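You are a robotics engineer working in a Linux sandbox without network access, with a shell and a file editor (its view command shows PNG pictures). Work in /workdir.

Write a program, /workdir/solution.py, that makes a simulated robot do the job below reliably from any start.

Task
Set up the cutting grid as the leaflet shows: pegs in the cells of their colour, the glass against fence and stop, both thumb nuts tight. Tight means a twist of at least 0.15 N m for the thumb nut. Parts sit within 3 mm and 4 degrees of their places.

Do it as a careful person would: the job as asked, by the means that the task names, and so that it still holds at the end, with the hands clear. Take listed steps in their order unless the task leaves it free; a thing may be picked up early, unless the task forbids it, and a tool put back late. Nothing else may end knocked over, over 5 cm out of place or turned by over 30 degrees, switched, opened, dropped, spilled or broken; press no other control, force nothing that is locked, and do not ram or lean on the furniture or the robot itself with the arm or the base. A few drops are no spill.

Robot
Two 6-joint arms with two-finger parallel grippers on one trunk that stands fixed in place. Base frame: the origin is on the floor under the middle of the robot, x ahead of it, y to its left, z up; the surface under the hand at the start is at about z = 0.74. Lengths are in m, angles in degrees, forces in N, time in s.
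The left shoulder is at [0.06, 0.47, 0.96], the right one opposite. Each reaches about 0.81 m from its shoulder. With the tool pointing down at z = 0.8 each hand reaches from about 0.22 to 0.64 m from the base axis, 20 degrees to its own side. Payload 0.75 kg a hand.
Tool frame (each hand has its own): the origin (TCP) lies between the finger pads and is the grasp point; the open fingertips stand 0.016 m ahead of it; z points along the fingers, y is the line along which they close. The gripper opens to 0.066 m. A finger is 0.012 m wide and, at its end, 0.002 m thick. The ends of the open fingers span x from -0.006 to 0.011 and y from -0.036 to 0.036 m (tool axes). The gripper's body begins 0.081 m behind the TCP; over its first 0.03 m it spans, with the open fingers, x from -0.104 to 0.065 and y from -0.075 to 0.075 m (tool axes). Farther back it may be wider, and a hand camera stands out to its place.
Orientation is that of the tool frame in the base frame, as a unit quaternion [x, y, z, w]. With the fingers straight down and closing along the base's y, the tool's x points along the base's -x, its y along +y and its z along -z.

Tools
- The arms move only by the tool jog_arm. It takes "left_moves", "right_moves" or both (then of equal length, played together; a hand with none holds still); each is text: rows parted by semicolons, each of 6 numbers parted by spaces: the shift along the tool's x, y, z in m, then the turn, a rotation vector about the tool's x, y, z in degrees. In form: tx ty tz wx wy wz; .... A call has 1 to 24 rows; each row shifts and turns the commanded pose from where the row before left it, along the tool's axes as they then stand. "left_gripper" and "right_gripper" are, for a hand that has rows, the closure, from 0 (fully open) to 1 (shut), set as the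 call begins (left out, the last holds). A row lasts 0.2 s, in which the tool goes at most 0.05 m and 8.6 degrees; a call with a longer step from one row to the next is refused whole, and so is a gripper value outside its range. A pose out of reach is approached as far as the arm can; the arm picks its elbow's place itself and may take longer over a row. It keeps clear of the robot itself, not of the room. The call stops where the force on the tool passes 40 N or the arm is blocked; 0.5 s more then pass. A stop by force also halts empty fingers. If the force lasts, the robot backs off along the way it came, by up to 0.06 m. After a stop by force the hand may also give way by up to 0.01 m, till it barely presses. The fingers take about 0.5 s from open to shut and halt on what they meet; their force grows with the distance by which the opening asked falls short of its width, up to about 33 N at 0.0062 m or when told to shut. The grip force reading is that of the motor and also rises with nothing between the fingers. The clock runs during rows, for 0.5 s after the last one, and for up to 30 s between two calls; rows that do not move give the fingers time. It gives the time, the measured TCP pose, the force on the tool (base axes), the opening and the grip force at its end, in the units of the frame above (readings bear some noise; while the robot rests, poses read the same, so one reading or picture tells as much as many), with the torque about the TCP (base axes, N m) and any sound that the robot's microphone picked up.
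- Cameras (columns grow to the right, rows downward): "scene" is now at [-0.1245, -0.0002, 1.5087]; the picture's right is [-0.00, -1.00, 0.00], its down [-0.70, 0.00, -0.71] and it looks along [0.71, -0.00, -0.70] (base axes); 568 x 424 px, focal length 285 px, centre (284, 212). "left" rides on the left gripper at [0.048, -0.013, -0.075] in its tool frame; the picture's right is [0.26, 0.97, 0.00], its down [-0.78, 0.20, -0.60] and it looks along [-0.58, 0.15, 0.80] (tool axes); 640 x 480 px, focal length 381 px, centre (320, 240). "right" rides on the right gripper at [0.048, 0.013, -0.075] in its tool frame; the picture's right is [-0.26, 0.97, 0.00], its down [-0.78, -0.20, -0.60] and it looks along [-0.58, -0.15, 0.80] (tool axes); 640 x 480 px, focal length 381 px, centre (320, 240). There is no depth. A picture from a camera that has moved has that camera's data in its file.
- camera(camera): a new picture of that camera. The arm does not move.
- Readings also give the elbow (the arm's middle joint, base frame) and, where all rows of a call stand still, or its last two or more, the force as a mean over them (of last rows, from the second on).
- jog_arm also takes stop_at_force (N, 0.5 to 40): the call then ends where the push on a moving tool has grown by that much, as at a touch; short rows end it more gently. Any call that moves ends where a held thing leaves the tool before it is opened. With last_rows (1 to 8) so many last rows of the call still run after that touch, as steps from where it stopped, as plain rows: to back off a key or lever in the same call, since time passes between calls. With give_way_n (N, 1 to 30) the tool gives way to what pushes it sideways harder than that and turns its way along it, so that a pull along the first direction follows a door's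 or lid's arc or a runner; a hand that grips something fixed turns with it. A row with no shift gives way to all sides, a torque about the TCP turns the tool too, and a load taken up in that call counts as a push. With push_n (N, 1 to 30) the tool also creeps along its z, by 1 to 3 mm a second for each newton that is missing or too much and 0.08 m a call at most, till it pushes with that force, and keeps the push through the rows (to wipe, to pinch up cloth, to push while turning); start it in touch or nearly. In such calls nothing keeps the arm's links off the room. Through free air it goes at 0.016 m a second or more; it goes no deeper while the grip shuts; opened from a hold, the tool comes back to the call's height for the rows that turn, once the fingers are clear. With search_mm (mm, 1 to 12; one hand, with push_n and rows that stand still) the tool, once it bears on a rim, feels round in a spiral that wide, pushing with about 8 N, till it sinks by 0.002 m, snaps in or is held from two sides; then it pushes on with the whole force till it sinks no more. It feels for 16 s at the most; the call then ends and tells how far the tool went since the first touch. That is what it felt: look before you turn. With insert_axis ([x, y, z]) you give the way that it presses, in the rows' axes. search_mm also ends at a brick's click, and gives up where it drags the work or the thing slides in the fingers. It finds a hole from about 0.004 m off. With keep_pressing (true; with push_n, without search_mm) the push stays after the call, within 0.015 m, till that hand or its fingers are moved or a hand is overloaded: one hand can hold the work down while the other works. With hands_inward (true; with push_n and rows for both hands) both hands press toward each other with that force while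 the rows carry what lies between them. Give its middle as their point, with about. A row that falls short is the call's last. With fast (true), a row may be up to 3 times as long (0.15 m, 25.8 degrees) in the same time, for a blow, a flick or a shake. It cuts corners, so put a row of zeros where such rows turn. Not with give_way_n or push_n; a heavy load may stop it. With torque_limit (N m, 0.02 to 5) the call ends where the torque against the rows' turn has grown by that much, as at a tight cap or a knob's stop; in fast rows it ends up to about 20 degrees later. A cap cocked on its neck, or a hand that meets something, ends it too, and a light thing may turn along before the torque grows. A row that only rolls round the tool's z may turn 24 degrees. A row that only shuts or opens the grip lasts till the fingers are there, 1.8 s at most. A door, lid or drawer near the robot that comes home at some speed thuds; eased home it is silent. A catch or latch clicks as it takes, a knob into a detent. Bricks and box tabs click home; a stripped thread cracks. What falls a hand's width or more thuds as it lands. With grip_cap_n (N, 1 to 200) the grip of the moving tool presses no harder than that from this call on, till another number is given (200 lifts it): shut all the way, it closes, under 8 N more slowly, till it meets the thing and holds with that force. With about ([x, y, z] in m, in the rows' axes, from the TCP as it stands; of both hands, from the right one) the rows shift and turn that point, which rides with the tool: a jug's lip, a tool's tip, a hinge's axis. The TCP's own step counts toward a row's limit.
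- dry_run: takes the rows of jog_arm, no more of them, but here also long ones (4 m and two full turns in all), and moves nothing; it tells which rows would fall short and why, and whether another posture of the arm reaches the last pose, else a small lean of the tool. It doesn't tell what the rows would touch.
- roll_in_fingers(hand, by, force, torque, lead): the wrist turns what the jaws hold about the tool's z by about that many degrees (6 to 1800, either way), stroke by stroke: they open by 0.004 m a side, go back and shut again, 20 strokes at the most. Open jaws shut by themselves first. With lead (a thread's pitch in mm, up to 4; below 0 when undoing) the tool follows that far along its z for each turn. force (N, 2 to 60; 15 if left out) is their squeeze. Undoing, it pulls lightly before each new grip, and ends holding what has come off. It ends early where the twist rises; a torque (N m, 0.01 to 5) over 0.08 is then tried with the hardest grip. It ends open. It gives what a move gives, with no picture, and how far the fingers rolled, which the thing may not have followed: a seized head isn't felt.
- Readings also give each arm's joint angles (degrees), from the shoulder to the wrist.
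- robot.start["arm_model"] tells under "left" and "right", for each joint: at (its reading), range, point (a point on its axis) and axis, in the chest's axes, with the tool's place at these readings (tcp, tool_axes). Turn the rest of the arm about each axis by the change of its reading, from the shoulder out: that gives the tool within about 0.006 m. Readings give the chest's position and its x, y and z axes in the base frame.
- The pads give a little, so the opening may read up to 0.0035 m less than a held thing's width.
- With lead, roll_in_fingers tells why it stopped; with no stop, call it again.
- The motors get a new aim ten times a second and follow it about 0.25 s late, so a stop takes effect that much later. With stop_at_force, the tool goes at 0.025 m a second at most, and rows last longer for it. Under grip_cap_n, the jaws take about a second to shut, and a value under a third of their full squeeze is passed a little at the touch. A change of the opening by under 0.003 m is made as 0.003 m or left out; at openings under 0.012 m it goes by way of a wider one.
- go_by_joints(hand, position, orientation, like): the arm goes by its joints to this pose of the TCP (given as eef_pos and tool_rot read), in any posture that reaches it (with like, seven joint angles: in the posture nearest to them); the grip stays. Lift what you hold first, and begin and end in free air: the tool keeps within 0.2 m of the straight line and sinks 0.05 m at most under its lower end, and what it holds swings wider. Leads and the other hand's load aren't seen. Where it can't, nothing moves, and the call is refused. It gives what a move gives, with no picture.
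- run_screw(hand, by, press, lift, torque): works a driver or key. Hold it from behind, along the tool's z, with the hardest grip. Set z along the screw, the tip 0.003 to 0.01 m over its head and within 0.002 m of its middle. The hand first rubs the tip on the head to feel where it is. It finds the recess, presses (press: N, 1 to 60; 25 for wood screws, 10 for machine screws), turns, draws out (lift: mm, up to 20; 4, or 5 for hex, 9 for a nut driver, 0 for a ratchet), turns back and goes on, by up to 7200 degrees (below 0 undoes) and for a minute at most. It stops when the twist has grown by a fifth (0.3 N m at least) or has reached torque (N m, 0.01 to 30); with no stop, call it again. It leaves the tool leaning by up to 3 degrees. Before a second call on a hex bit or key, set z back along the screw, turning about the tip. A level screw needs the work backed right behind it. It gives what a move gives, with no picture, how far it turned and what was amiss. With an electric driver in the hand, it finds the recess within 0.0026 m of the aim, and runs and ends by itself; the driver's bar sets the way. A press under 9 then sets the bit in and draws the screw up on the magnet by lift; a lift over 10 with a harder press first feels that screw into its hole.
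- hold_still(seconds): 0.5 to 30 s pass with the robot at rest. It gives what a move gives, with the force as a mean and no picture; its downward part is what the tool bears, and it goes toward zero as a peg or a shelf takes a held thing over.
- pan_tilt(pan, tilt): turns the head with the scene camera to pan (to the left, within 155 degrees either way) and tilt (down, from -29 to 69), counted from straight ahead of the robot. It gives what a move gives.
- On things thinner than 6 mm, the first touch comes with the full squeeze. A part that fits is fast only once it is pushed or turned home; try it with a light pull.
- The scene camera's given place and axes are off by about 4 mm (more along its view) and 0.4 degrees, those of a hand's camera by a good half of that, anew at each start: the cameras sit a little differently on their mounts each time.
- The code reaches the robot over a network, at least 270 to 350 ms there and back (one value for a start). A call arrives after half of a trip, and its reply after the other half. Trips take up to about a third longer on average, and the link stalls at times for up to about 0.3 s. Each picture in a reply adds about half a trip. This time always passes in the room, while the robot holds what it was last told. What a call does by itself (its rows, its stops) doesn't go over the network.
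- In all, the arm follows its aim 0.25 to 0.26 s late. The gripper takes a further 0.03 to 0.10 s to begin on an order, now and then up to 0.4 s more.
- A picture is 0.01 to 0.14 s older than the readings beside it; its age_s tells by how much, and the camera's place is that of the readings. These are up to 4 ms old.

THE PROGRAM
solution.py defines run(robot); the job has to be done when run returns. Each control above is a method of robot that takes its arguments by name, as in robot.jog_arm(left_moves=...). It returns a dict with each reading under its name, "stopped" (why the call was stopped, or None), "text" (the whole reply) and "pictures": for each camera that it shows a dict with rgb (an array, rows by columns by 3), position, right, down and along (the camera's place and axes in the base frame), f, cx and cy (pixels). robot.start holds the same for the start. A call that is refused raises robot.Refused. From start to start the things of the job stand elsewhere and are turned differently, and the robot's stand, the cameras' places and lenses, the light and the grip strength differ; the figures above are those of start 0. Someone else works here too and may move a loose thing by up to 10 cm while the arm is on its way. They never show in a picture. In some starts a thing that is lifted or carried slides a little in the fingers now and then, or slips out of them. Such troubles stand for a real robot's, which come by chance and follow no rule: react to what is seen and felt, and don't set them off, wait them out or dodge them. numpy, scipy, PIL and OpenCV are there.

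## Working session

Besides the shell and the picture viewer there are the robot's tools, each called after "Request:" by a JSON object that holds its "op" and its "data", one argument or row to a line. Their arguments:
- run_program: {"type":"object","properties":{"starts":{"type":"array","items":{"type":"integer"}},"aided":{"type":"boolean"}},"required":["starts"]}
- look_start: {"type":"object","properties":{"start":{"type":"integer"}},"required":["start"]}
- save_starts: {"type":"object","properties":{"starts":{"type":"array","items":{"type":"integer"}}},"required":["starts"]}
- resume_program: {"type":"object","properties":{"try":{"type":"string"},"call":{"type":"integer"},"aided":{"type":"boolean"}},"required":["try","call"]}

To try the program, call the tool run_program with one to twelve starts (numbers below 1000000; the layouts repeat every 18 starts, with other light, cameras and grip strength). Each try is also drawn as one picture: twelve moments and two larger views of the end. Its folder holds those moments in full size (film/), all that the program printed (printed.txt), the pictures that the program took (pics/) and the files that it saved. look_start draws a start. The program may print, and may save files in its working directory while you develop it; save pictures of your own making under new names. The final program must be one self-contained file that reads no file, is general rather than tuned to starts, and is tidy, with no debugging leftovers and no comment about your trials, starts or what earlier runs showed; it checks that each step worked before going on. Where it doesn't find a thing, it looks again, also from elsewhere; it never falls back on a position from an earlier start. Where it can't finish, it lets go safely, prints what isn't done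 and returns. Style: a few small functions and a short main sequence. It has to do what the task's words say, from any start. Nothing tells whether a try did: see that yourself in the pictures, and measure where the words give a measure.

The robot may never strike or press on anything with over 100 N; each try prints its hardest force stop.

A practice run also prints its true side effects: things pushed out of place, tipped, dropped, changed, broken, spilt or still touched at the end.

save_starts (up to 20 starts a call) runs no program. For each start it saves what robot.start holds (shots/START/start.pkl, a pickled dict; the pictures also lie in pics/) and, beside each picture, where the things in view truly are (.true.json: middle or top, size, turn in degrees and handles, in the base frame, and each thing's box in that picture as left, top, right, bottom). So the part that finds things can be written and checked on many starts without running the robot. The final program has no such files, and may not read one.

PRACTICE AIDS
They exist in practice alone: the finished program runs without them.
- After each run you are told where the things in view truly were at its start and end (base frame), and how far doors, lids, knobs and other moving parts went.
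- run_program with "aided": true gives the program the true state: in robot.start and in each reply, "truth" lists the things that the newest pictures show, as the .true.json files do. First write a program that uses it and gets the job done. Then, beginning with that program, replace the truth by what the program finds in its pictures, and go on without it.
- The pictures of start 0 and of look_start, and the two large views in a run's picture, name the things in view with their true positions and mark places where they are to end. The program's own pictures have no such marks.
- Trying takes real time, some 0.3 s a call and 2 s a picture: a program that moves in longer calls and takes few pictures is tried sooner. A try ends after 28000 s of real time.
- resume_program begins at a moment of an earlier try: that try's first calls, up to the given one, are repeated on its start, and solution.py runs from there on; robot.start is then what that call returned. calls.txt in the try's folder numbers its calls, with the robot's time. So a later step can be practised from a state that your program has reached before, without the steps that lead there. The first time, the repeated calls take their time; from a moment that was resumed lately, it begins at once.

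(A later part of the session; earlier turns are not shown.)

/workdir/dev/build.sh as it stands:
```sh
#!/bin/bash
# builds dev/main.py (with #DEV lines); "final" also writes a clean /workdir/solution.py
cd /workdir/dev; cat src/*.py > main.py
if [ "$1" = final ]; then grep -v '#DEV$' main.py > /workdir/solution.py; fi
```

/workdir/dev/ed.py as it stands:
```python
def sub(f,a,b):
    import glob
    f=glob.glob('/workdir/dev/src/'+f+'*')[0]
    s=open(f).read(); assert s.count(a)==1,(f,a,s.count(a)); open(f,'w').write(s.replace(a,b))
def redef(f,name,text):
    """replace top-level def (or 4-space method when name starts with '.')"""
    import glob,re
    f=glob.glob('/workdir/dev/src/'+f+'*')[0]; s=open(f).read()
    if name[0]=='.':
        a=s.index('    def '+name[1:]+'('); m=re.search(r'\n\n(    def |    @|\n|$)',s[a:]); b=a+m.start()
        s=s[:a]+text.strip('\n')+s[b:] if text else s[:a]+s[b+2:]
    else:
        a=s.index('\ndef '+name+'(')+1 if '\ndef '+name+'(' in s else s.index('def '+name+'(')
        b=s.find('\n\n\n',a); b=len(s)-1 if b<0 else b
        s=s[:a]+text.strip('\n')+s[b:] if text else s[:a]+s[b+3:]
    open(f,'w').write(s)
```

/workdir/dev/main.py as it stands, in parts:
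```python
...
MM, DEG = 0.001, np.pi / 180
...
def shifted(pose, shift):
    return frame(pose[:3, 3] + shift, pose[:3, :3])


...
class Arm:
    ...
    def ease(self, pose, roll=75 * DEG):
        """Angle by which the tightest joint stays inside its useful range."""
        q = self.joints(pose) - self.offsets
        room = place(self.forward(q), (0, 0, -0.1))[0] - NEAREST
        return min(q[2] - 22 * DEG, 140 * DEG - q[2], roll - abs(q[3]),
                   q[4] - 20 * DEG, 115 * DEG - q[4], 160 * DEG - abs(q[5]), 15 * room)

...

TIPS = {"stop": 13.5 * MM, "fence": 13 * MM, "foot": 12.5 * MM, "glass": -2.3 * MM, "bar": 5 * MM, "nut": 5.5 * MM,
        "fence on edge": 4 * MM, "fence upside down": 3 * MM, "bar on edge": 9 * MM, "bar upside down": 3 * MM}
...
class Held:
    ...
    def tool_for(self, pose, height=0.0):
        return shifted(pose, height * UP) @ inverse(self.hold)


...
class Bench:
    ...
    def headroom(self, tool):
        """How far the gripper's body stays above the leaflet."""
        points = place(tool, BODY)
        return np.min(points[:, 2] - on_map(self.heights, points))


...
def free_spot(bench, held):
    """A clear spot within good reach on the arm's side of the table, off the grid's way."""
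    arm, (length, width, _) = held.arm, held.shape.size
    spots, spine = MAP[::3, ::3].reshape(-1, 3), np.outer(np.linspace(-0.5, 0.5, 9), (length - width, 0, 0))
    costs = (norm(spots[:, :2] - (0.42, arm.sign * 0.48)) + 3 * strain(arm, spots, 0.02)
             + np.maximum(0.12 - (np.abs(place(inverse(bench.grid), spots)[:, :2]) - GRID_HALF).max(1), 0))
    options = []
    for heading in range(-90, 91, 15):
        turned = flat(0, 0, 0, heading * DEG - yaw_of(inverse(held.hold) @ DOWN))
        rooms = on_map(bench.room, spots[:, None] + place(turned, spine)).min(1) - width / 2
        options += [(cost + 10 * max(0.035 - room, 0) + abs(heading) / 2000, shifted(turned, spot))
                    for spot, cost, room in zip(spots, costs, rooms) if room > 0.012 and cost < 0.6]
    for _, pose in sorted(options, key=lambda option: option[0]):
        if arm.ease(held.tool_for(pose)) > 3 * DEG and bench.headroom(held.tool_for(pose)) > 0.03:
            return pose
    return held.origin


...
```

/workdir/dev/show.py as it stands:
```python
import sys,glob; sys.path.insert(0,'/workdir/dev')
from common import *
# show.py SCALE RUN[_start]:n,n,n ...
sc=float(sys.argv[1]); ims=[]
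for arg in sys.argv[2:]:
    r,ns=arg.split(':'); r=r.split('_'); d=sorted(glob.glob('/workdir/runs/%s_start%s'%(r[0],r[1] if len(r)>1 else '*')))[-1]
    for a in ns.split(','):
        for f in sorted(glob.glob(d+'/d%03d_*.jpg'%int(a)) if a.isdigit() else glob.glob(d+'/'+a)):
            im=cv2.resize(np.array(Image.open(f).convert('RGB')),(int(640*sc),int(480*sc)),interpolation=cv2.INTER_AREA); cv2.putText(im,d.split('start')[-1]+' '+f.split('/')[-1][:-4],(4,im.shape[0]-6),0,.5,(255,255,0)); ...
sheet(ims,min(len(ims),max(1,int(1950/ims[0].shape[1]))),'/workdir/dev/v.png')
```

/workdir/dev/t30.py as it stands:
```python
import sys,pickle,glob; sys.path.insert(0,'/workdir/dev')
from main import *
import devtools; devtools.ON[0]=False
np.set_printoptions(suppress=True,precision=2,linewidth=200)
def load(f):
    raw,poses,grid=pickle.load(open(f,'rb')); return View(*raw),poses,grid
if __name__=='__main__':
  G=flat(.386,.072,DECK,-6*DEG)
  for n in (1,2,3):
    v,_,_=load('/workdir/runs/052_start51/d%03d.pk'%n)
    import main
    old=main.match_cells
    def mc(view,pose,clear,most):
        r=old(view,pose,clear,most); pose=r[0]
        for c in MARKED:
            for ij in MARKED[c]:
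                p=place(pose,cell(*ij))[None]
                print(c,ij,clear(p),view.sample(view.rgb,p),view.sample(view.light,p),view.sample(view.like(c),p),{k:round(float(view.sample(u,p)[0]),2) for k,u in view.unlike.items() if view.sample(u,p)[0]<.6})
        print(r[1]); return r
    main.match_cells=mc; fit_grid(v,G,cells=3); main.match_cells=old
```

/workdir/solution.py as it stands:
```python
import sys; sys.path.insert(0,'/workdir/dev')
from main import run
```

```bash
cd /workdir/dev; cat > /tmp/x.py <<'EOF'
from ed import *
sub('g','"bar": 5 * MM, "nut"','"bar": 3 * MM, "nut"')
sub('k','''        if arm.ease(held.tool_for(pose)) > 3 * DEG and bench.headroom(held.tool_for(pose)) > 0.03:
''','''        tool = held.tool_for(pose)
        if arm.ease(tool) > 3 * DEG and min(bench.headroom(shifted(tool, (0, y, 0))) for y in (-0.02, 0.02)) > 0.03:
''')
EOF
PYTHONPATH=. python /tmp/x.py; ./build.sh; W=150 ./lx 064 155 'TROUBLE the bar does' 22 12
```

```text
  at grasp [-1.05  0.42  0.53  0.17  0.02  0.11] [-5.2 -2.5  3.9] raised 0.0
  gripped bar 0.0234 [ 0.    0.24  0.    0.    0.   -0.18] row -0.42026810072450793 [d077]
  in hand bar 0.0234 -0.0
  in hand bar 0.0234 1.96
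   grid fit 171 171 misfit 0.0 [-0.3  0.1  0.   0.   0.  -0. ]
  miss [-1.31  2.24 35.51  0.23  0.39  0.12] [ 0.2 -0.1  2.1] [d078]
  in hand bar 0.0234 -0.34
   grid fit 110 110 misfit 0.0 [ 0.2 -0.   0.1 -0.  -0.  -0. ]
  miss [ 0.24 -0.09  5.7  -0.17 -0.02  0.24] [-2.2 -2.   2.4] [d079]
  in hand bar 0.0234 -0.37
   grid fit 103 103 misfit 0.0 [-0.1 -0.1 -0.2  0.  -0.   0. ]
  miss [-0.02  0.12  2.58 -0.22  0.15 -0.05] [-2.3 -3.4  2.1] [d080]
   circled [ 3.17  1.4  13.95  0.04 -0.64  0.27] [ 0.6 -0.1  7.4]
   circled [ 4.97  2.32 14.04  0.16 -0.86  0.29] [0.4 3.9 9.7]
   circled [ 5.    2.39 13.54 -0.24 -0.65  0.57] [-0.4 -4.  10.9]
   circled [ 6.76  2.43 13.03 -0.05 -1.11  0.84] [ 0.8  1.3 11.8]
   circled [ 8.62  3.13 12.28 -0.07 -1.22  0.96] [ 2.6 -0.4 11. ]
   circled [ 1.71  2.35  3.56 -0.5  -0.2   0.63] [ 0.3 -0.3  1.9]
   press 5.1 [-0.9 -0.7  5.4]
   press 5.1 [-2.1 -4.8 12. ]
   grid fit 487 493 misfit 0.0 [ 4.  -0.4  0.1 -0.   0.   0.5] [d081]
  CHECK bar 0.74 [-0.88  4.81  2.38] [d082]
TROUBLE the bar does not sit right 
TRUTH grid(346 -61 -89) fence[-81 -46 -10 0] stop[-117 -1 -10 0] foot[0 81 -10 0] foot[1 -81 -10 0] glass[-22 -12 0 0] bar[-2 -1 4 1] TILT bar 4 at [0
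  grid contrast 0.92
  survey [-0.46  0.78  0.57]
  scene bar [(array([ 0.35, -0.06]), 0.77)]
  scene nut [(array([ 0.58, -0.13]), 1.74), (array([ 0.53, -0.14]), 1.72)] [d083]
===== job bar right [ 0.35 -0.06] [ 0.35 -0.06]
   grid fit 510 555 misfit 0.0 [ 0.2  0.3 -0.   0.  -0.   0. ] [d084]
  locate bar True 0.95 0.59 27.8 [-1.49  1.77  9.81 -0.01 -3.76  0.89] ('bar upside down', True, 0.88, 0.45, 21.0) [d085]
  grasp 0.4 along -0.0 pitch 0 [56.28 51.84 70.57 -3.74 55.58 56.02] [54.8  53.86 68.24  0.03 57.93 53.33] 0.125
  locate bar True 0.97 0.72 27.9 [-0.23  0.52  0.13  0.18 -0.13 -0.25] [d086]
   press 0.2 [-1.7 -4.2  2.2]
  at grasp [-0.08 -0.44  0.68 -0.15 -0.14  0.15] [-1.7 -4.2  2.2] raised 0.0
```

Request:
{"op": "run_program", "data": {
  "starts": [159,160,161,162,163,164,165,166,167,168,169,170],
  "aided": true
}}

```text
start 159: the program ran to its end; ended at 1715 s after 839 calls; force stops 0; side effects: none; picture: runs/065_start159/film.png
truly, at the start (base frame, m): waffle cutting grid middle [0.386, 0.072, 0.748], turned -6.0 degrees; squaring fence middle [0.329, 0.442, 0.752], turned 78.0 degrees; glass stop middle [0.416, 0.303, 0.753], turned -140.0 degrees; bar foot middle [0.276, 0.267, 0.757], turned -138.0 degrees; bar foot middle [0.469, -0.221, 0.757], turned -92.0 degrees; long teal glass strip middle [0.585, 0.313, 0.759], turned -127.0 degrees; guide bar middle [0.479, -0.094, 0.747], turned -86.0 degrees; thumb nut middle [0.296, -0.148, 0.748], turned -102.0 degrees; thumb nut middle [0.547, -0.196, 0.748], turned 144.0 degrees; cutting grid leaflet middle [0.718, -0.017, 0.873], turned -97.0 degrees
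truly, at the end (base frame, m): waffle cutting grid middle [0.36, -0.092, 0.748], turned -8.0 degrees; squaring fence middle [0.273, -0.125, 0.758], turned -8.0 degrees; glass stop middle [0.244, -0.075, 0.759], turned 172.0 degrees; bar foot middle [0.372, -0.012, 0.763], turned 171.0 degrees; long teal glass strip middle [0.336, -0.1, 0.757], turned 171.0 degrees; guide bar middle [0.361, -0.093, 0.767], turned -9.0 degrees; thumb nut middle [0.372, -0.012, 0.782], turned -91.0 degrees; thumb nut middle [0.348, -0.172, 0.782], turned 159.0 degrees
Trouble: the stop has slipped in the fingers
Trouble: the foot has slipped in the fingers
Trouble: the foot is not where it was seen
The cutting grid is set up.

start 160: the program ran to its end; ended at 1956 s after 946 calls; force stops 0; side effects: none; picture: runs/065_start160/film.png
truly, at the start (base frame, m): waffle cutting grid middle [0.39, 0.006, 0.748], turned -99.0 degrees; squaring fence middle [0.326, 0.314, 0.752], turned 28.0 degrees; glass stop middle [0.304, 0.23, 0.753], turned 34.0 degrees; bar foot middle [0.677, 0.299, 0.757], turned 78.0 degrees; bar foot middle [0.541, -0.19, 0.757], turned 4.0 degrees; long teal glass strip middle [0.477, 0.322, 0.759], turned -78.0 degrees; guide bar middle [0.599, -0.333, 0.747], turned 56.0 degrees; thumb nut middle [0.471, -0.24, 0.748], turned -9.0 degrees; thumb nut middle [0.427, -0.348, 0.748], turned -147.0 degrees; strip rest middle [0.477, 0.322, 0.749], turned -78.0 degrees
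truly, at the end (base frame, m): waffle cutting grid middle [0.342, -0.034, 0.748], turned -99.0 degrees; squaring fence middle [0.31, 0.053, 0.758], turned -99.0 degrees; glass stop middle [0.36, 0.082, 0.759], turned 81.0 degrees; bar foot middle [0.262, -0.021, 0.763], turned -100.0 degrees; bar foot middle [0.422, -0.046, 0.763], turned 81.0 degrees; long teal glass strip middle [0.335, -0.009, 0.757], turned -99.0 degrees; guide bar middle [0.342, -0.033, 0.767], turned 81.0 degrees; thumb nut middle [0.262, -0.021, 0.782], turned 136.0 degrees; thumb nut middle [0.422, -0.046, 0.782], turned -136.0 degrees; strip rest middle [0.477, 0.322, 0.749], turned -78.0 degrees
Trouble: the left arm was stopped on its way
Trouble: the foot has slipped in the fingers
Trouble: the foot is not where it was seen
Trouble: the foot has slipped in the fingers
Trouble: the foot has slipped in the fingers
Trouble: the bar has slipped in the fingers
The cutting grid is set up.

start 161: the program ran to its end; ended at 1529 s after 742 calls; force stops 0; side effects: none; picture: runs/065_start161/film.png
truly, at the start (base frame, m): waffle cutting grid middle [0.469, 0.105, 0.748], turned -92.0 degrees; squaring fence middle [0.339, 0.326, 0.752], turned -109.0 degrees; glass stop middle [0.315, 0.232, 0.753], turned -126.0 degrees; bar foot middle [0.288, 0.046, 0.757], turned 153.0 degrees; bar foot middle [0.27, -0.151, 0.757], turned -125.0 degrees; long teal glass strip middle [0.559, 0.384, 0.759], turned -72.0 degrees; guide bar middle [0.388, -0.157, 0.747], turned -168.0 degrees; thumb nut middle [0.515, -0.112, 0.748], turned 20.0 degrees; thumb nut middle [0.531, -0.234, 0.748], turned 112.0 degrees; strip rest middle [0.559, 0.384, 0.749], turned -72.0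 degrees
truly, at the end (base frame, m): waffle cutting grid middle [0.324, -0.045, 0.748], turned -92.0 degrees; squaring fence middle [0.282, 0.037, 0.758], turned -92.0 degrees; glass stop middle [0.329, 0.072, 0.759], turned -93.0 degrees; bar foot middle [0.405, -0.049, 0.763], turned 87.0 degrees; bar foot middle [0.243, -0.042, 0.763], turned -93.0 degrees; long teal glass strip middle [0.314, -0.022, 0.757], turned -93.0 degrees; guide bar middle [0.325, -0.045, 0.767], turned 87.0 degrees; thumb nut middle [0.243, -0.042, 0.782], turned 55.0 degrees; thumb nut middle [0.405, -0.049, 0.782], turned 151.0 degrees; strip rest middle [0.559, 0.384, 0.749], turned -72.0 degrees
The cutting grid is set up.

start 162: the program ran to its end; ended at 1538 s after 734 calls; force stops 0; side effects: none; picture: runs/065_start162/film.png
truly, at the start (base frame, m): waffle cutting grid middle [0.442, 0.059, 0.748], turned -89.0 degrees; squaring fence middle [0.465, 0.409, 0.752], turned 10.0 degrees; glass stop middle [0.401, 0.3, 0.753], turned 136.0 degrees; bar foot middle [0.291, 0.423, 0.757], turned 175.0 degrees; bar foot middle [0.347, -0.175, 0.757], turned -10.0 degrees; long teal glass strip middle [0.567, 0.329, 0.759], turned -92.0 degrees; guide bar middle [0.464, -0.308, 0.747], turned -58.0 degrees; thumb nut middle [0.53, -0.143, 0.748], turned -130.0 degrees; thumb nut middle [0.587, -0.15, 0.748], turned -90.0 degrees; strip rest middle [0.567, 0.329, 0.749], turned -92.0 degrees
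truly, at the end (base frame, m): waffle cutting grid middle [0.333, -0.055, 0.748], turned -88.0 degrees; squaring fence middle [0.285, 0.025, 0.758], turned -88.0 degrees; glass stop middle [0.329, 0.062, 0.759], turned 92.0 degrees; bar foot middle [0.414, -0.052, 0.763], turned 91.0 degrees; bar foot middle [0.252, -0.058, 0.763], turned 91.0 degrees; long teal glass strip middle [0.321, -0.033, 0.757], turned -88.0 degrees; guide bar middle [0.334, -0.055, 0.767], turned -88.0 degrees; thumb nut middle [0.414, -0.052, 0.782], turned -102.0 degrees; thumb nut middle [0.252, -0.058, 0.782], turned -96.0 degrees
Trouble: the foot is not where it was seen
Trouble: the grid is not where it was seen
The cutting grid is set up.

start 163: the program ran to its end; ended at 1919 s after 906 calls; force stops 0; side effects: none; picture: runs/065_start163/film.png
truly, at the start (base frame, m): waffle cutting grid middle [0.43, 0.106, 0.748], turned 12.0 degrees; squaring fence middle [0.331, 0.502, 0.752], turned -127.0 degrees; glass stop middle [0.421, 0.283, 0.753], turned 5.0 degrees; bar foot middle [0.341, 0.317, 0.757], turned 174.0 degrees; bar foot middle [0.525, -0.126, 0.757], turned -7.0 degrees; long teal glass strip middle [0.561, 0.396, 0.759], turned -89.0 degrees; guide bar middle [0.607, -0.231, 0.747], turned -128.0 degrees; thumb nut middle [0.593, -0.116, 0.748], turned -26.0 degrees; thumb nut middle [0.39, -0.097, 0.748], turned 145.0 degrees; cutting grid leaflet middle [0.748, 0.165, 0.873], turned -98.0 degrees; strip rest middle [0.561, 0.396, 0.749], turned -89.0 degrees
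truly, at the end (base frame, m): waffle cutting grid middle [0.378, -0.084, 0.748], turned 10.0 degrees; squaring fence middle [0.306, -0.143, 0.758], turned -170.0 degrees; glass stop middle [0.263, -0.104, 0.759], turned 10.0 degrees; bar foot middle [0.365, -0.005, 0.763], turned 9.0 degrees; long teal glass strip middle [0.358, -0.099, 0.757], turned 9.0 degrees; guide bar middle [0.379, -0.084, 0.767], turned 9.0 degrees; thumb nut middle [0.392, -0.164, 0.782], turned -164.0 degrees; thumb nut middle [0.365, -0.005, 0.782], turned 164.0 degrees; strip rest middle [0.561, 0.396, 0.749], turned -89.0 degrees
Trouble: the foot is not where it was seen
Trouble: the foot has slipped in the fingers
The cutting grid is set up.

start 164: the program ran to its end; ended at 1556 s after 764 calls; force stops 0; side effects: none; picture: runs/065_start164/film.png
truly, at the start (base frame, m): waffle cutting grid middle [0.491, 0.047, 0.748], turned -96.0 degrees; squaring fence middle [0.333, 0.345, 0.752], turned 41.0 degrees; glass stop middle [0.462, 0.313, 0.753], turned 77.0 degrees; bar foot middle [0.461, 0.422, 0.757], turned 149.0 degrees; bar foot middle [0.321, -0.087, 0.757], turned -145.0 degrees; long teal glass strip middle [0.539, 0.356, 0.759], turned -94.0 degrees; guide bar middle [0.589, -0.3, 0.747], turned 63.0 degrees; thumb nut middle [0.496, -0.172, 0.748], turned 27.0 degrees; thumb nut middle [0.345, -0.216, 0.748], turned -104.0 degrees; strip rest middle [0.539, 0.356, 0.749], turned -94.0 degrees
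truly, at the end (base frame, m): waffle cutting grid middle [0.34, -0.051, 0.748], turned -99.0 degrees; squaring fence middle [0.309, 0.036, 0.758], turned -99.0 degrees; glass stop middle [0.359, 0.065, 0.759], turned 80.0 degrees; bar foot middle [0.42, -0.064, 0.763], turned 80.0 degrees; bar foot middle [0.26, -0.037, 0.763], turned -101.0 degrees; long teal glass strip middle [0.333, -0.026, 0.757], turned -100.0 degrees; guide bar middle [0.341, -0.05, 0.767], turned 80.0 degrees; thumb nut middle [0.26, -0.037, 0.782], turned 76.0 degrees; thumb nut middle [0.42, -0.064, 0.782], turned -76.0 degrees; strip rest middle [0.539, 0.355, 0.749], turned -94.0 degrees
The cutting grid is set up.

start 165: the program ran to its end; ended at 1515 s after 717 calls; force stops 0; side effects: none; picture: runs/065_start165/film.png
truly, at the start (base frame, m): waffle cutting grid middle [0.503, 0.109, 0.748], turned -85.0 degrees; squaring fence middle [0.295, 0.282, 0.752], turned 94.0 degrees; glass stop middle [0.503, 0.301, 0.753], turned 39.0 degrees; bar foot middle [0.422, 0.365, 0.757], turned -132.0 degrees; bar foot middle [0.568, -0.261, 0.757], turned 58.0 degrees; long teal glass strip middle [0.608, 0.395, 0.759], turned -100.0 degrees; guide bar middle [0.476, -0.165, 0.747], turned 110.0 degrees; thumb nut middle [0.27, -0.042, 0.748], turned 24.0 degrees; thumb nut middle [0.461, -0.27, 0.748], turned -24.0 degrees
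truly, at the end (base frame, m): waffle cutting grid middle [0.356, -0.075, 0.748], turned -83.0 degrees; squaring fence middle [0.302, 0.0, 0.758], turned 97.0 degrees; glass stop middle [0.342, 0.041, 0.759], turned 97.0 degrees; bar foot middle [0.437, -0.066, 0.763], turned 96.0 degrees; long teal glass strip middle [0.343, -0.054, 0.757], turned -84.0 degrees; guide bar middle [0.356, -0.076, 0.767], turned 97.0 degrees; thumb nut middle [0.437, -0.066, 0.782], turned 101.0 degrees; thumb nut middle [0.276, -0.085, 0.782], turned -59.0 degrees
The cutting grid is set up.

start 166: the program ran to its end; ended at 1350 s after 649 calls; force stops 0; side effects: none; picture: runs/065_start166/film.png
truly, at the start (base frame, m): waffle cutting grid middle [0.402, -0.096, 0.748], turned -94.0 degrees; squaring fence middle [0.443, 0.325, 0.752], turned 139.0 degrees; glass stop middle [0.46, 0.143, 0.753], turned -167.0 degrees; bar foot middle [0.37, 0.182, 0.757], turned -91.0 degrees; bar foot middle [0.31, -0.416, 0.757], turned -27.0 degrees; long teal glass strip middle [0.556, 0.21, 0.759], turned -90.0 degrees; guide bar middle [0.539, -0.361, 0.747], turned 28.0 degrees; thumb nut middle [0.433, -0.283, 0.748], turned -176.0 degrees; thumb nut middle [0.326, -0.298, 0.748], turned 140.0 degrees; strip rest middle [0.556, 0.21, 0.749], turned -90.0 degrees
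truly, at the end (base frame, m): waffle cutting grid middle [0.348, -0.039, 0.748], turned -96.0 degrees; squaring fence middle [0.311, 0.047, 0.758], turned 84.0 degrees; glass stop middle [0.36, 0.078, 0.759], turned -96.0 degrees; bar foot middle [0.267, -0.03, 0.763], turned -97.0 degrees; bar foot middle [0.428, -0.048, 0.763], turned 83.0 degrees; long teal glass strip middle [0.339, -0.015, 0.757], turned 84.0 degrees; guide bar middle [0.349, -0.039, 0.767], turned 84.0 degrees; thumb nut middle [0.267, -0.03, 0.782], turned -116.0 degrees; thumb nut middle [0.428, -0.048, 0.782], turned 157.0 degrees
The cutting grid is set up.

start 167: the program ran to its end; ended at 1619 s after 778 calls; force stops 0; side effects: none; picture: runs/065_start167/film.png
truly, at the start (base frame, m): waffle cutting grid middle [0.51, 0.001, 0.748], turned -100.0 degrees; squaring fence middle [0.309, 0.263, 0.752], turned -86.0 degrees; glass stop middle [0.407, 0.232, 0.753], turned 88.0 degrees; bar foot middle [0.502, 0.343, 0.757], turned 77.0 degrees; bar foot middle [0.686, -0.284, 0.757], turned -151.0 degrees; long teal glass strip middle [0.59, 0.296, 0.759], turned -90.0 degrees; guide bar middle [0.344, -0.316, 0.747], turned 163.0 degrees; thumb nut middle [0.498, -0.229, 0.748], turned 76.0 degrees; thumb nut middle [0.47, -0.327, 0.748], turned 48.0 degrees; strip rest middle [0.59, 0.296, 0.749], turned -90.0 degrees; cutting grid leaflet middle [0.764, 0.113, 0.873], turned -90.0 degrees
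truly, at the end (base frame, m): waffle cutting grid middle [0.382, -0.101, 0.748], turned -101.0 degrees; squaring fence middle [0.353, -0.013, 0.758], turned -101.0 degrees; glass stop middle [0.404, 0.014, 0.759], turned 79.0 degrees; bar foot middle [0.461, -0.117, 0.763], turned 80.0 degrees; bar foot middle [0.302, -0.086, 0.763], turned -101.0 degrees; long teal glass strip middle [0.375, -0.077, 0.757], turned -101.0 degrees; guide bar middle [0.382, -0.102, 0.767], turned 80.0 degrees; thumb nut middle [0.461, -0.117, 0.782], turned -75.0 degrees; thumb nut middle [0.302, -0.086, 0.782], turned 32.0 degrees
Trouble: the grid is not where it was seen
The cutting grid is set up.

start 168: the program ran to its end; ended at 1703 s after 810 calls; force stops 0; side effects: none; picture: runs/065_start168/film.png
truly, at the start (base frame, m): waffle cutting grid middle [0.429, 0.07, 0.748], turned -91.0 degrees; squaring fence middle [0.304, 0.327, 0.752], turned -56.0 degrees; glass stop middle [0.555, 0.319, 0.753], turned -24.0 degrees; bar foot middle [0.498, 0.302, 0.757], turned -11.0 degrees; bar foot middle [0.502, -0.187, 0.757], turned -74.0 degrees; long teal glass strip middle [0.467, 0.431, 0.759], turned -92.0 degrees; guide bar middle [0.482, -0.317, 0.747], turned -87.0 degrees; thumb nut middle [0.601, -0.031, 0.748], turned -56.0 degrees; thumb nut middle [0.332, -0.217, 0.748], turned 0.0 degrees; strip rest middle [0.467, 0.431, 0.749], turned -92.0 degrees
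truly, at the end (base frame, m): waffle cutting grid middle [0.354, -0.062, 0.748], turned -92.0 degrees; squaring fence middle [0.312, 0.02, 0.758], turned -92.0 degrees; glass stop middle [0.358, 0.055, 0.759], turned -92.0 degrees; bar foot middle [0.435, -0.065, 0.763], turned -93.0 degrees; bar foot middle [0.273, -0.059, 0.763], turned -93.0 degrees; long teal glass strip middle [0.343, -0.039, 0.757], turned -92.0 degrees; guide bar middle [0.354, -0.062, 0.767], turned -92.0 degrees; thumb nut middle [0.273, -0.059, 0.782], turned -109.0 degrees; thumb nut middle [0.435, -0.065, 0.782], turned 15.0 degrees; strip rest middle [0.467, 0.431, 0.749], turned -92.0 degrees
Trouble: the stop is not where it was seen
Trouble: the bar on edge is not where it was seen
The cutting grid is set up.

start 169: the program ran to its end; ended at 1886 s after 897 calls; force stops 0; side effects: none; picture: runs/065_start169/film.png
truly, at the start (base frame, m): waffle cutting grid middle [0.469, 0.076, 0.748], turned 84.0 degrees; squaring fence middle [0.404, 0.421, 0.752], turned -67.0 degrees; glass stop middle [0.413, 0.321, 0.753], turned -118.0 degrees; bar foot middle [0.344, 0.373, 0.757], turned -71.0 degrees; bar foot middle [0.361, -0.225, 0.757], turned 55.0 degrees; long teal glass strip middle [0.564, 0.383, 0.759], turned -90.0 degrees; guide bar middle [0.621, -0.275, 0.747], turned 118.0 degrees; thumb nut middle [0.442, -0.114, 0.748], turned -108.0 degrees; thumb nut middle [0.618, -0.172, 0.748], turned -63.0 degrees
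truly, at the end (base frame, m): waffle cutting grid middle [0.357, -0.055, 0.748], turned 85.0 degrees; squaring fence middle [0.394, -0.141, 0.758], turned -95.0 degrees; glass stop middle [0.346, -0.172, 0.759], turned -95.0 degrees; bar foot middle [0.438, -0.063, 0.763], turned -95.0 degrees; bar foot middle [0.277, -0.048, 0.763], turned 83.0 degrees; long teal glass strip middle [0.366, -0.079, 0.757], turned -96.0 degrees; guide bar middle [0.358, -0.055, 0.767], turned 85.0 degrees; thumb nut middle [0.438, -0.063, 0.782], turned -96.0 degrees; thumb nut middle [0.277, -0.048, 0.782], turned -105.0 degrees; strip rest middle [0.565, 0.383, 0.749], turned -90.0 degrees
Trouble: the fence has slipped in the fingers
Trouble: the fence has slipped in the fingers
Trouble: the glass has slipped in the fingers
Trouble: the glass has slipped in the fingers
The cutting grid is set up.

start 170: the program ran to its end; ended at 1629 s after 788 calls; force stops 0; side effects: none; picture: runs/065_start170/film.png
truly, at the start (base frame, m): waffle cutting grid middle [0.423, 0.103, 0.748], turned -95.0 degrees; squaring fence middle [0.347, 0.403, 0.752], turned 151.0 degrees; glass stop middle [0.42, 0.333, 0.753], turned -149.0 degrees; bar foot middle [0.473, 0.37, 0.757], turned 115.0 degrees; bar foot middle [0.5, -0.231, 0.757], turned 23.0 degrees; long teal glass strip middle [0.554, 0.36, 0.759], turned -98.0 degrees; guide bar middle [0.638, -0.234, 0.747], turned -140.0 degrees; thumb nut middle [0.588, -0.092, 0.748], turned 94.0 degrees; thumb nut middle [0.336, -0.094, 0.748], turned 112.0 degrees; strip rest middle [0.554, 0.36, 0.749], turned -98.0 degrees
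truly, at the end (base frame, m): waffle cutting grid middle [0.343, -0.053, 0.748], turned -96.0 degrees; squaring fence middle [0.306, 0.032, 0.758], turned 84.0 degrees; glass stop middle [0.354, 0.063, 0.759], turned -96.0 degrees; bar foot middle [0.424, -0.061, 0.763], turned 83.0 degrees; bar foot middle [0.262, -0.045, 0.763], turned 83.0 degrees; long teal glass strip middle [0.334, -0.029, 0.757], turned -96.0 degrees; guide bar middle [0.343, -0.053, 0.767], turned -95.0 degrees; thumb nut middle [0.262, -0.045, 0.782], turned 63.0 degrees; thumb nut middle [0.424, -0.061, 0.782], turned 108.0 degrees; strip rest middle [0.554, 0.36, 0.749], turned -98.0 degrees
Trouble: the fence on edge is not where it was seen
The cutting grid is set up.
```

```bash
cd /workdir/dev; W=190 ./lx 065 168 'TROUBLE the bar on' 7 9; echo; W=190 ./lx 065 170 'TROUBLE the fence on' 6 1; echo;  W=150 ./lx 065 162 'TROUBLE the grid' 5 1; echo; W=150 ./lx 065 167 'TROUBLE the grid' 5 1; echo; W=150 ./lx 065 160 'TROUBLE the left' 5 1; grep -v "None \[" /workdir/runs/065_start160/jog.txt | grep -v torque_limit| cut -c1-300
```

```text
   press 0.5 [1.  0.1 3.3]
   press -1.4 [-0.1 -0.5  2.9]
  at grasp [-1.26 -0.38 -0.91 -0.33  0.46  0.12] [-0.1 -0.5  2.9] raised 0.0
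  gripped bar upside down 0.0238 [ 0.   -0.51  0.    0.42 -0.   -0.16] row 3.197681381749123 [d068]
  in hand bar upside down 0.0238 0.14
===== turn over bar upside down [0.32 0.1 ] 30 [ 47.52  63.32  64.86 100.79  76.6  -39.45] [-51.88  33.49  74.05   0.    72.47 -81.88]
  no fit ('bar on edge', True, 0.26, 0.54, 159.7) ('bar on edge', False, 0.25, 0.54, 160.0) [d069]
TROUBLE the bar on edge is not where it was seen 
===== aside bar upside down False [ 0.42 -0.45]
   press 5.3 [ 1.7 -0.4  5.1]
   press 3.9 [-1.7 -0.9 11.3]
TRUTH grid(356 3 -91) fence[-80 -45 -10 0] stop[-117 -1 -10 0] foot[1 81 -10 0] foot[0 -81 -10 0] glass[-23 -11 0 0]
  grid contrast 1.0
  survey [ 1.78 -2.05  1.26]
  scene bar [(array([ 0.42, -0.46]), 1.9)]
  scene nut [(array([ 0.6 , -0.04]), 1.77), (array([ 0.34, -0.22]), 1.72)] [d070]
===== job bar right [ 0.42 -0.46] [0.36 0.  ]

  scene nut [(array([ 0.59, -0.1 ]), 1.78), (array([ 0.34, -0.1 ]), 1.71)] [d013]
===== job fence left [0.34 0.4 ] [0.39 0.19]
   grid fit 860 880 misfit 0.0 [-0.6 -0.4  0.4 -0.   0.   0. ] [d014]
  locate fence on edge False 0.78 0.8 -0.0 [   7.88    1.59   -0.      0.      0.   -178.72] ('fence', True, 0.99, 0.79, 0.1) [d015]
  grasp 3.4 along -0.014 pitch 0 [-11.81  29.31 123.55   0.    27.14  16.91] None 0.101
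  no fit ('fence on edge', False, 0.6, -0.02, -0.0) ('fence on edge', False, 0.6, -0.02, 0.0) [d016]
TROUBLE the fence on edge is not where it was seen 
TRUTH grid(424 103 -95) stop[-117 1 -10 0]

  regrip [-0.57  0.08] 1.1 1.02
  stroke False 102 0.0 0.0249 -0.31
  regrip [0.26 0.3 ] 2.1 1.33
  twists [0.23, 0.24, 0.27, 0.39] 0.0249 3.84
   grid fit 478 539 misfit 8.0 [-1.3 14.5 -0.4 -0.  -0.   0.6] [d106]
TROUBLE the grid is not where it was seen 
TRUTH grid(333 -54 -88) fence[-81 -44 -10 0] stop[-117 0 -10 -0] foot[-0 81 -10 -1] foot[0 -81 -10 -1] glass[-22 -10 0 0] bar[0 1 4 0] nut[-0 81 18 -1

  scene nut [(array([ 0.5 , -0.22]), 1.72), (array([ 0.47, -0.32]), 1.76)] [d001]
===== job stop left [0.41 0.23] [0.53 0.12]
===== slide [-0.13 -0.02  0.  ] from [0.51 0.01] blocking []
   grid fit 825 840 misfit 0.0 [-0.1  0.2 -0.  -0.   0.   0. ] [d002]
   grid fit 234 282 misfit 23.0 [ 2.3 -7.3 -0.2  0.  -0.1  0.6]
TROUBLE the grid is not where it was seen 
TRUTH grid(485 53 -99)

  locate fence False 0.99 1.0 0.0 [ 0.31  0.13  0.   -0.   -0.    0.05] [d016]
   press -0.3 [-3.2  2.2  4.5]
  at grasp [-0.59  0.08  0.17 -0.    0.21  0.03] [-3.2  2.2  4.5] raised 0.0
  gripped fence 0.0168 [ 0.    0.23  0.    0.11  0.   -0.06] row -0.3403739909409538 [d017]
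  in hand fence 0.0168 0.2
TROUBLE the left arm was stopped on its way 
TRUTH grid(391 5 -99) TILT fence 90 at [0.252, 0.226, 0.749] stop[-117 -0 -10 -0]
left 23 aim [-50.65  43.78  73.76   1.33  62.7   47.74] lag [ -9.25  17.77 -30.97   0.1   13.    70.01] [331.  232.7 839.7] [ 1.3 -0.7  0.6] -0.03 0.0 {} stopped in row 9 (left hand): the held thing left the tool; the commanded pose is now the measured one ['stopped in row 9 (left hand): the held th
```

```bash
cd /workdir/dev; grep -E "locate bar" /workdir/runs/065_start168/log.txt | cut -c1-190; python show.py 0.75 065_168:66,67,69 065_170:15 065_162:106 065_167:2
```

```text
  locate bar upside down True 0.99 0.96 7.7 [-6.33  0.85  7.71  1.72 -0.01 -3.18] ('bar', False, 0.97, 0.98, 0.0)
  locate bar upside down True 0.87 0.95 2.8 [ 5.65  0.29 -4.94 -0.74 -0.65  0.06]
  locate bar True 0.97 0.98 4.8 [-12.42   3.05   4.82  -2.46   1.82  -0.44] ('bar upside down', True, 0.9, 0.96, 5.8)
  locate bar True 1.0 0.97 2.5 [-0.34 -0.27 -2.35  1.89 -1.86  0.15]
```

View /workdir/dev/v.png

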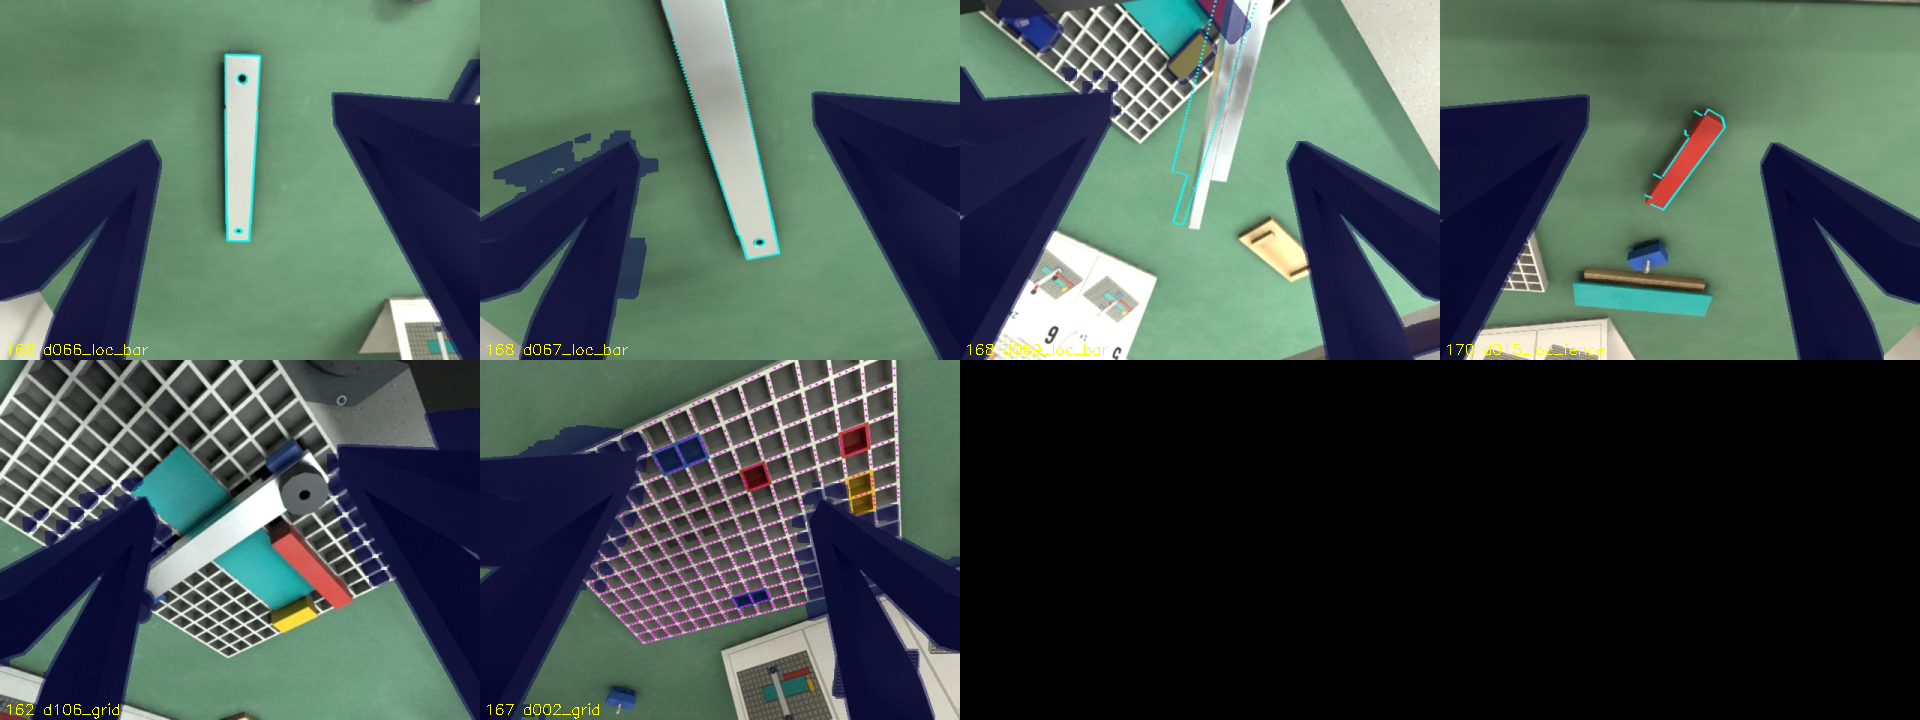

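```bash
cd /workdir/dev; cat >> t62.py <<'EOF'
for f in F[:7]: print(f[:5])
EOF
OMP_NUM_THREADS=1 python t62.py fence 065_170_15
```

```text
('fence', True, 0.99, 0.79, 0.1)
('fence on edge', False, 0.78, 0.8, -0.0)
('fence', False, 0.79, 0.75, -0.0)
('fence upside down', True, 0.77, 0.75, -1.6)
('fence on edge', True, 0.8, 0.71, 1.0)
('fence on edge', False, 0.62, 0.6, -0.0)
('fence on edge', True, 0.53, 0.54, 0.6)
```

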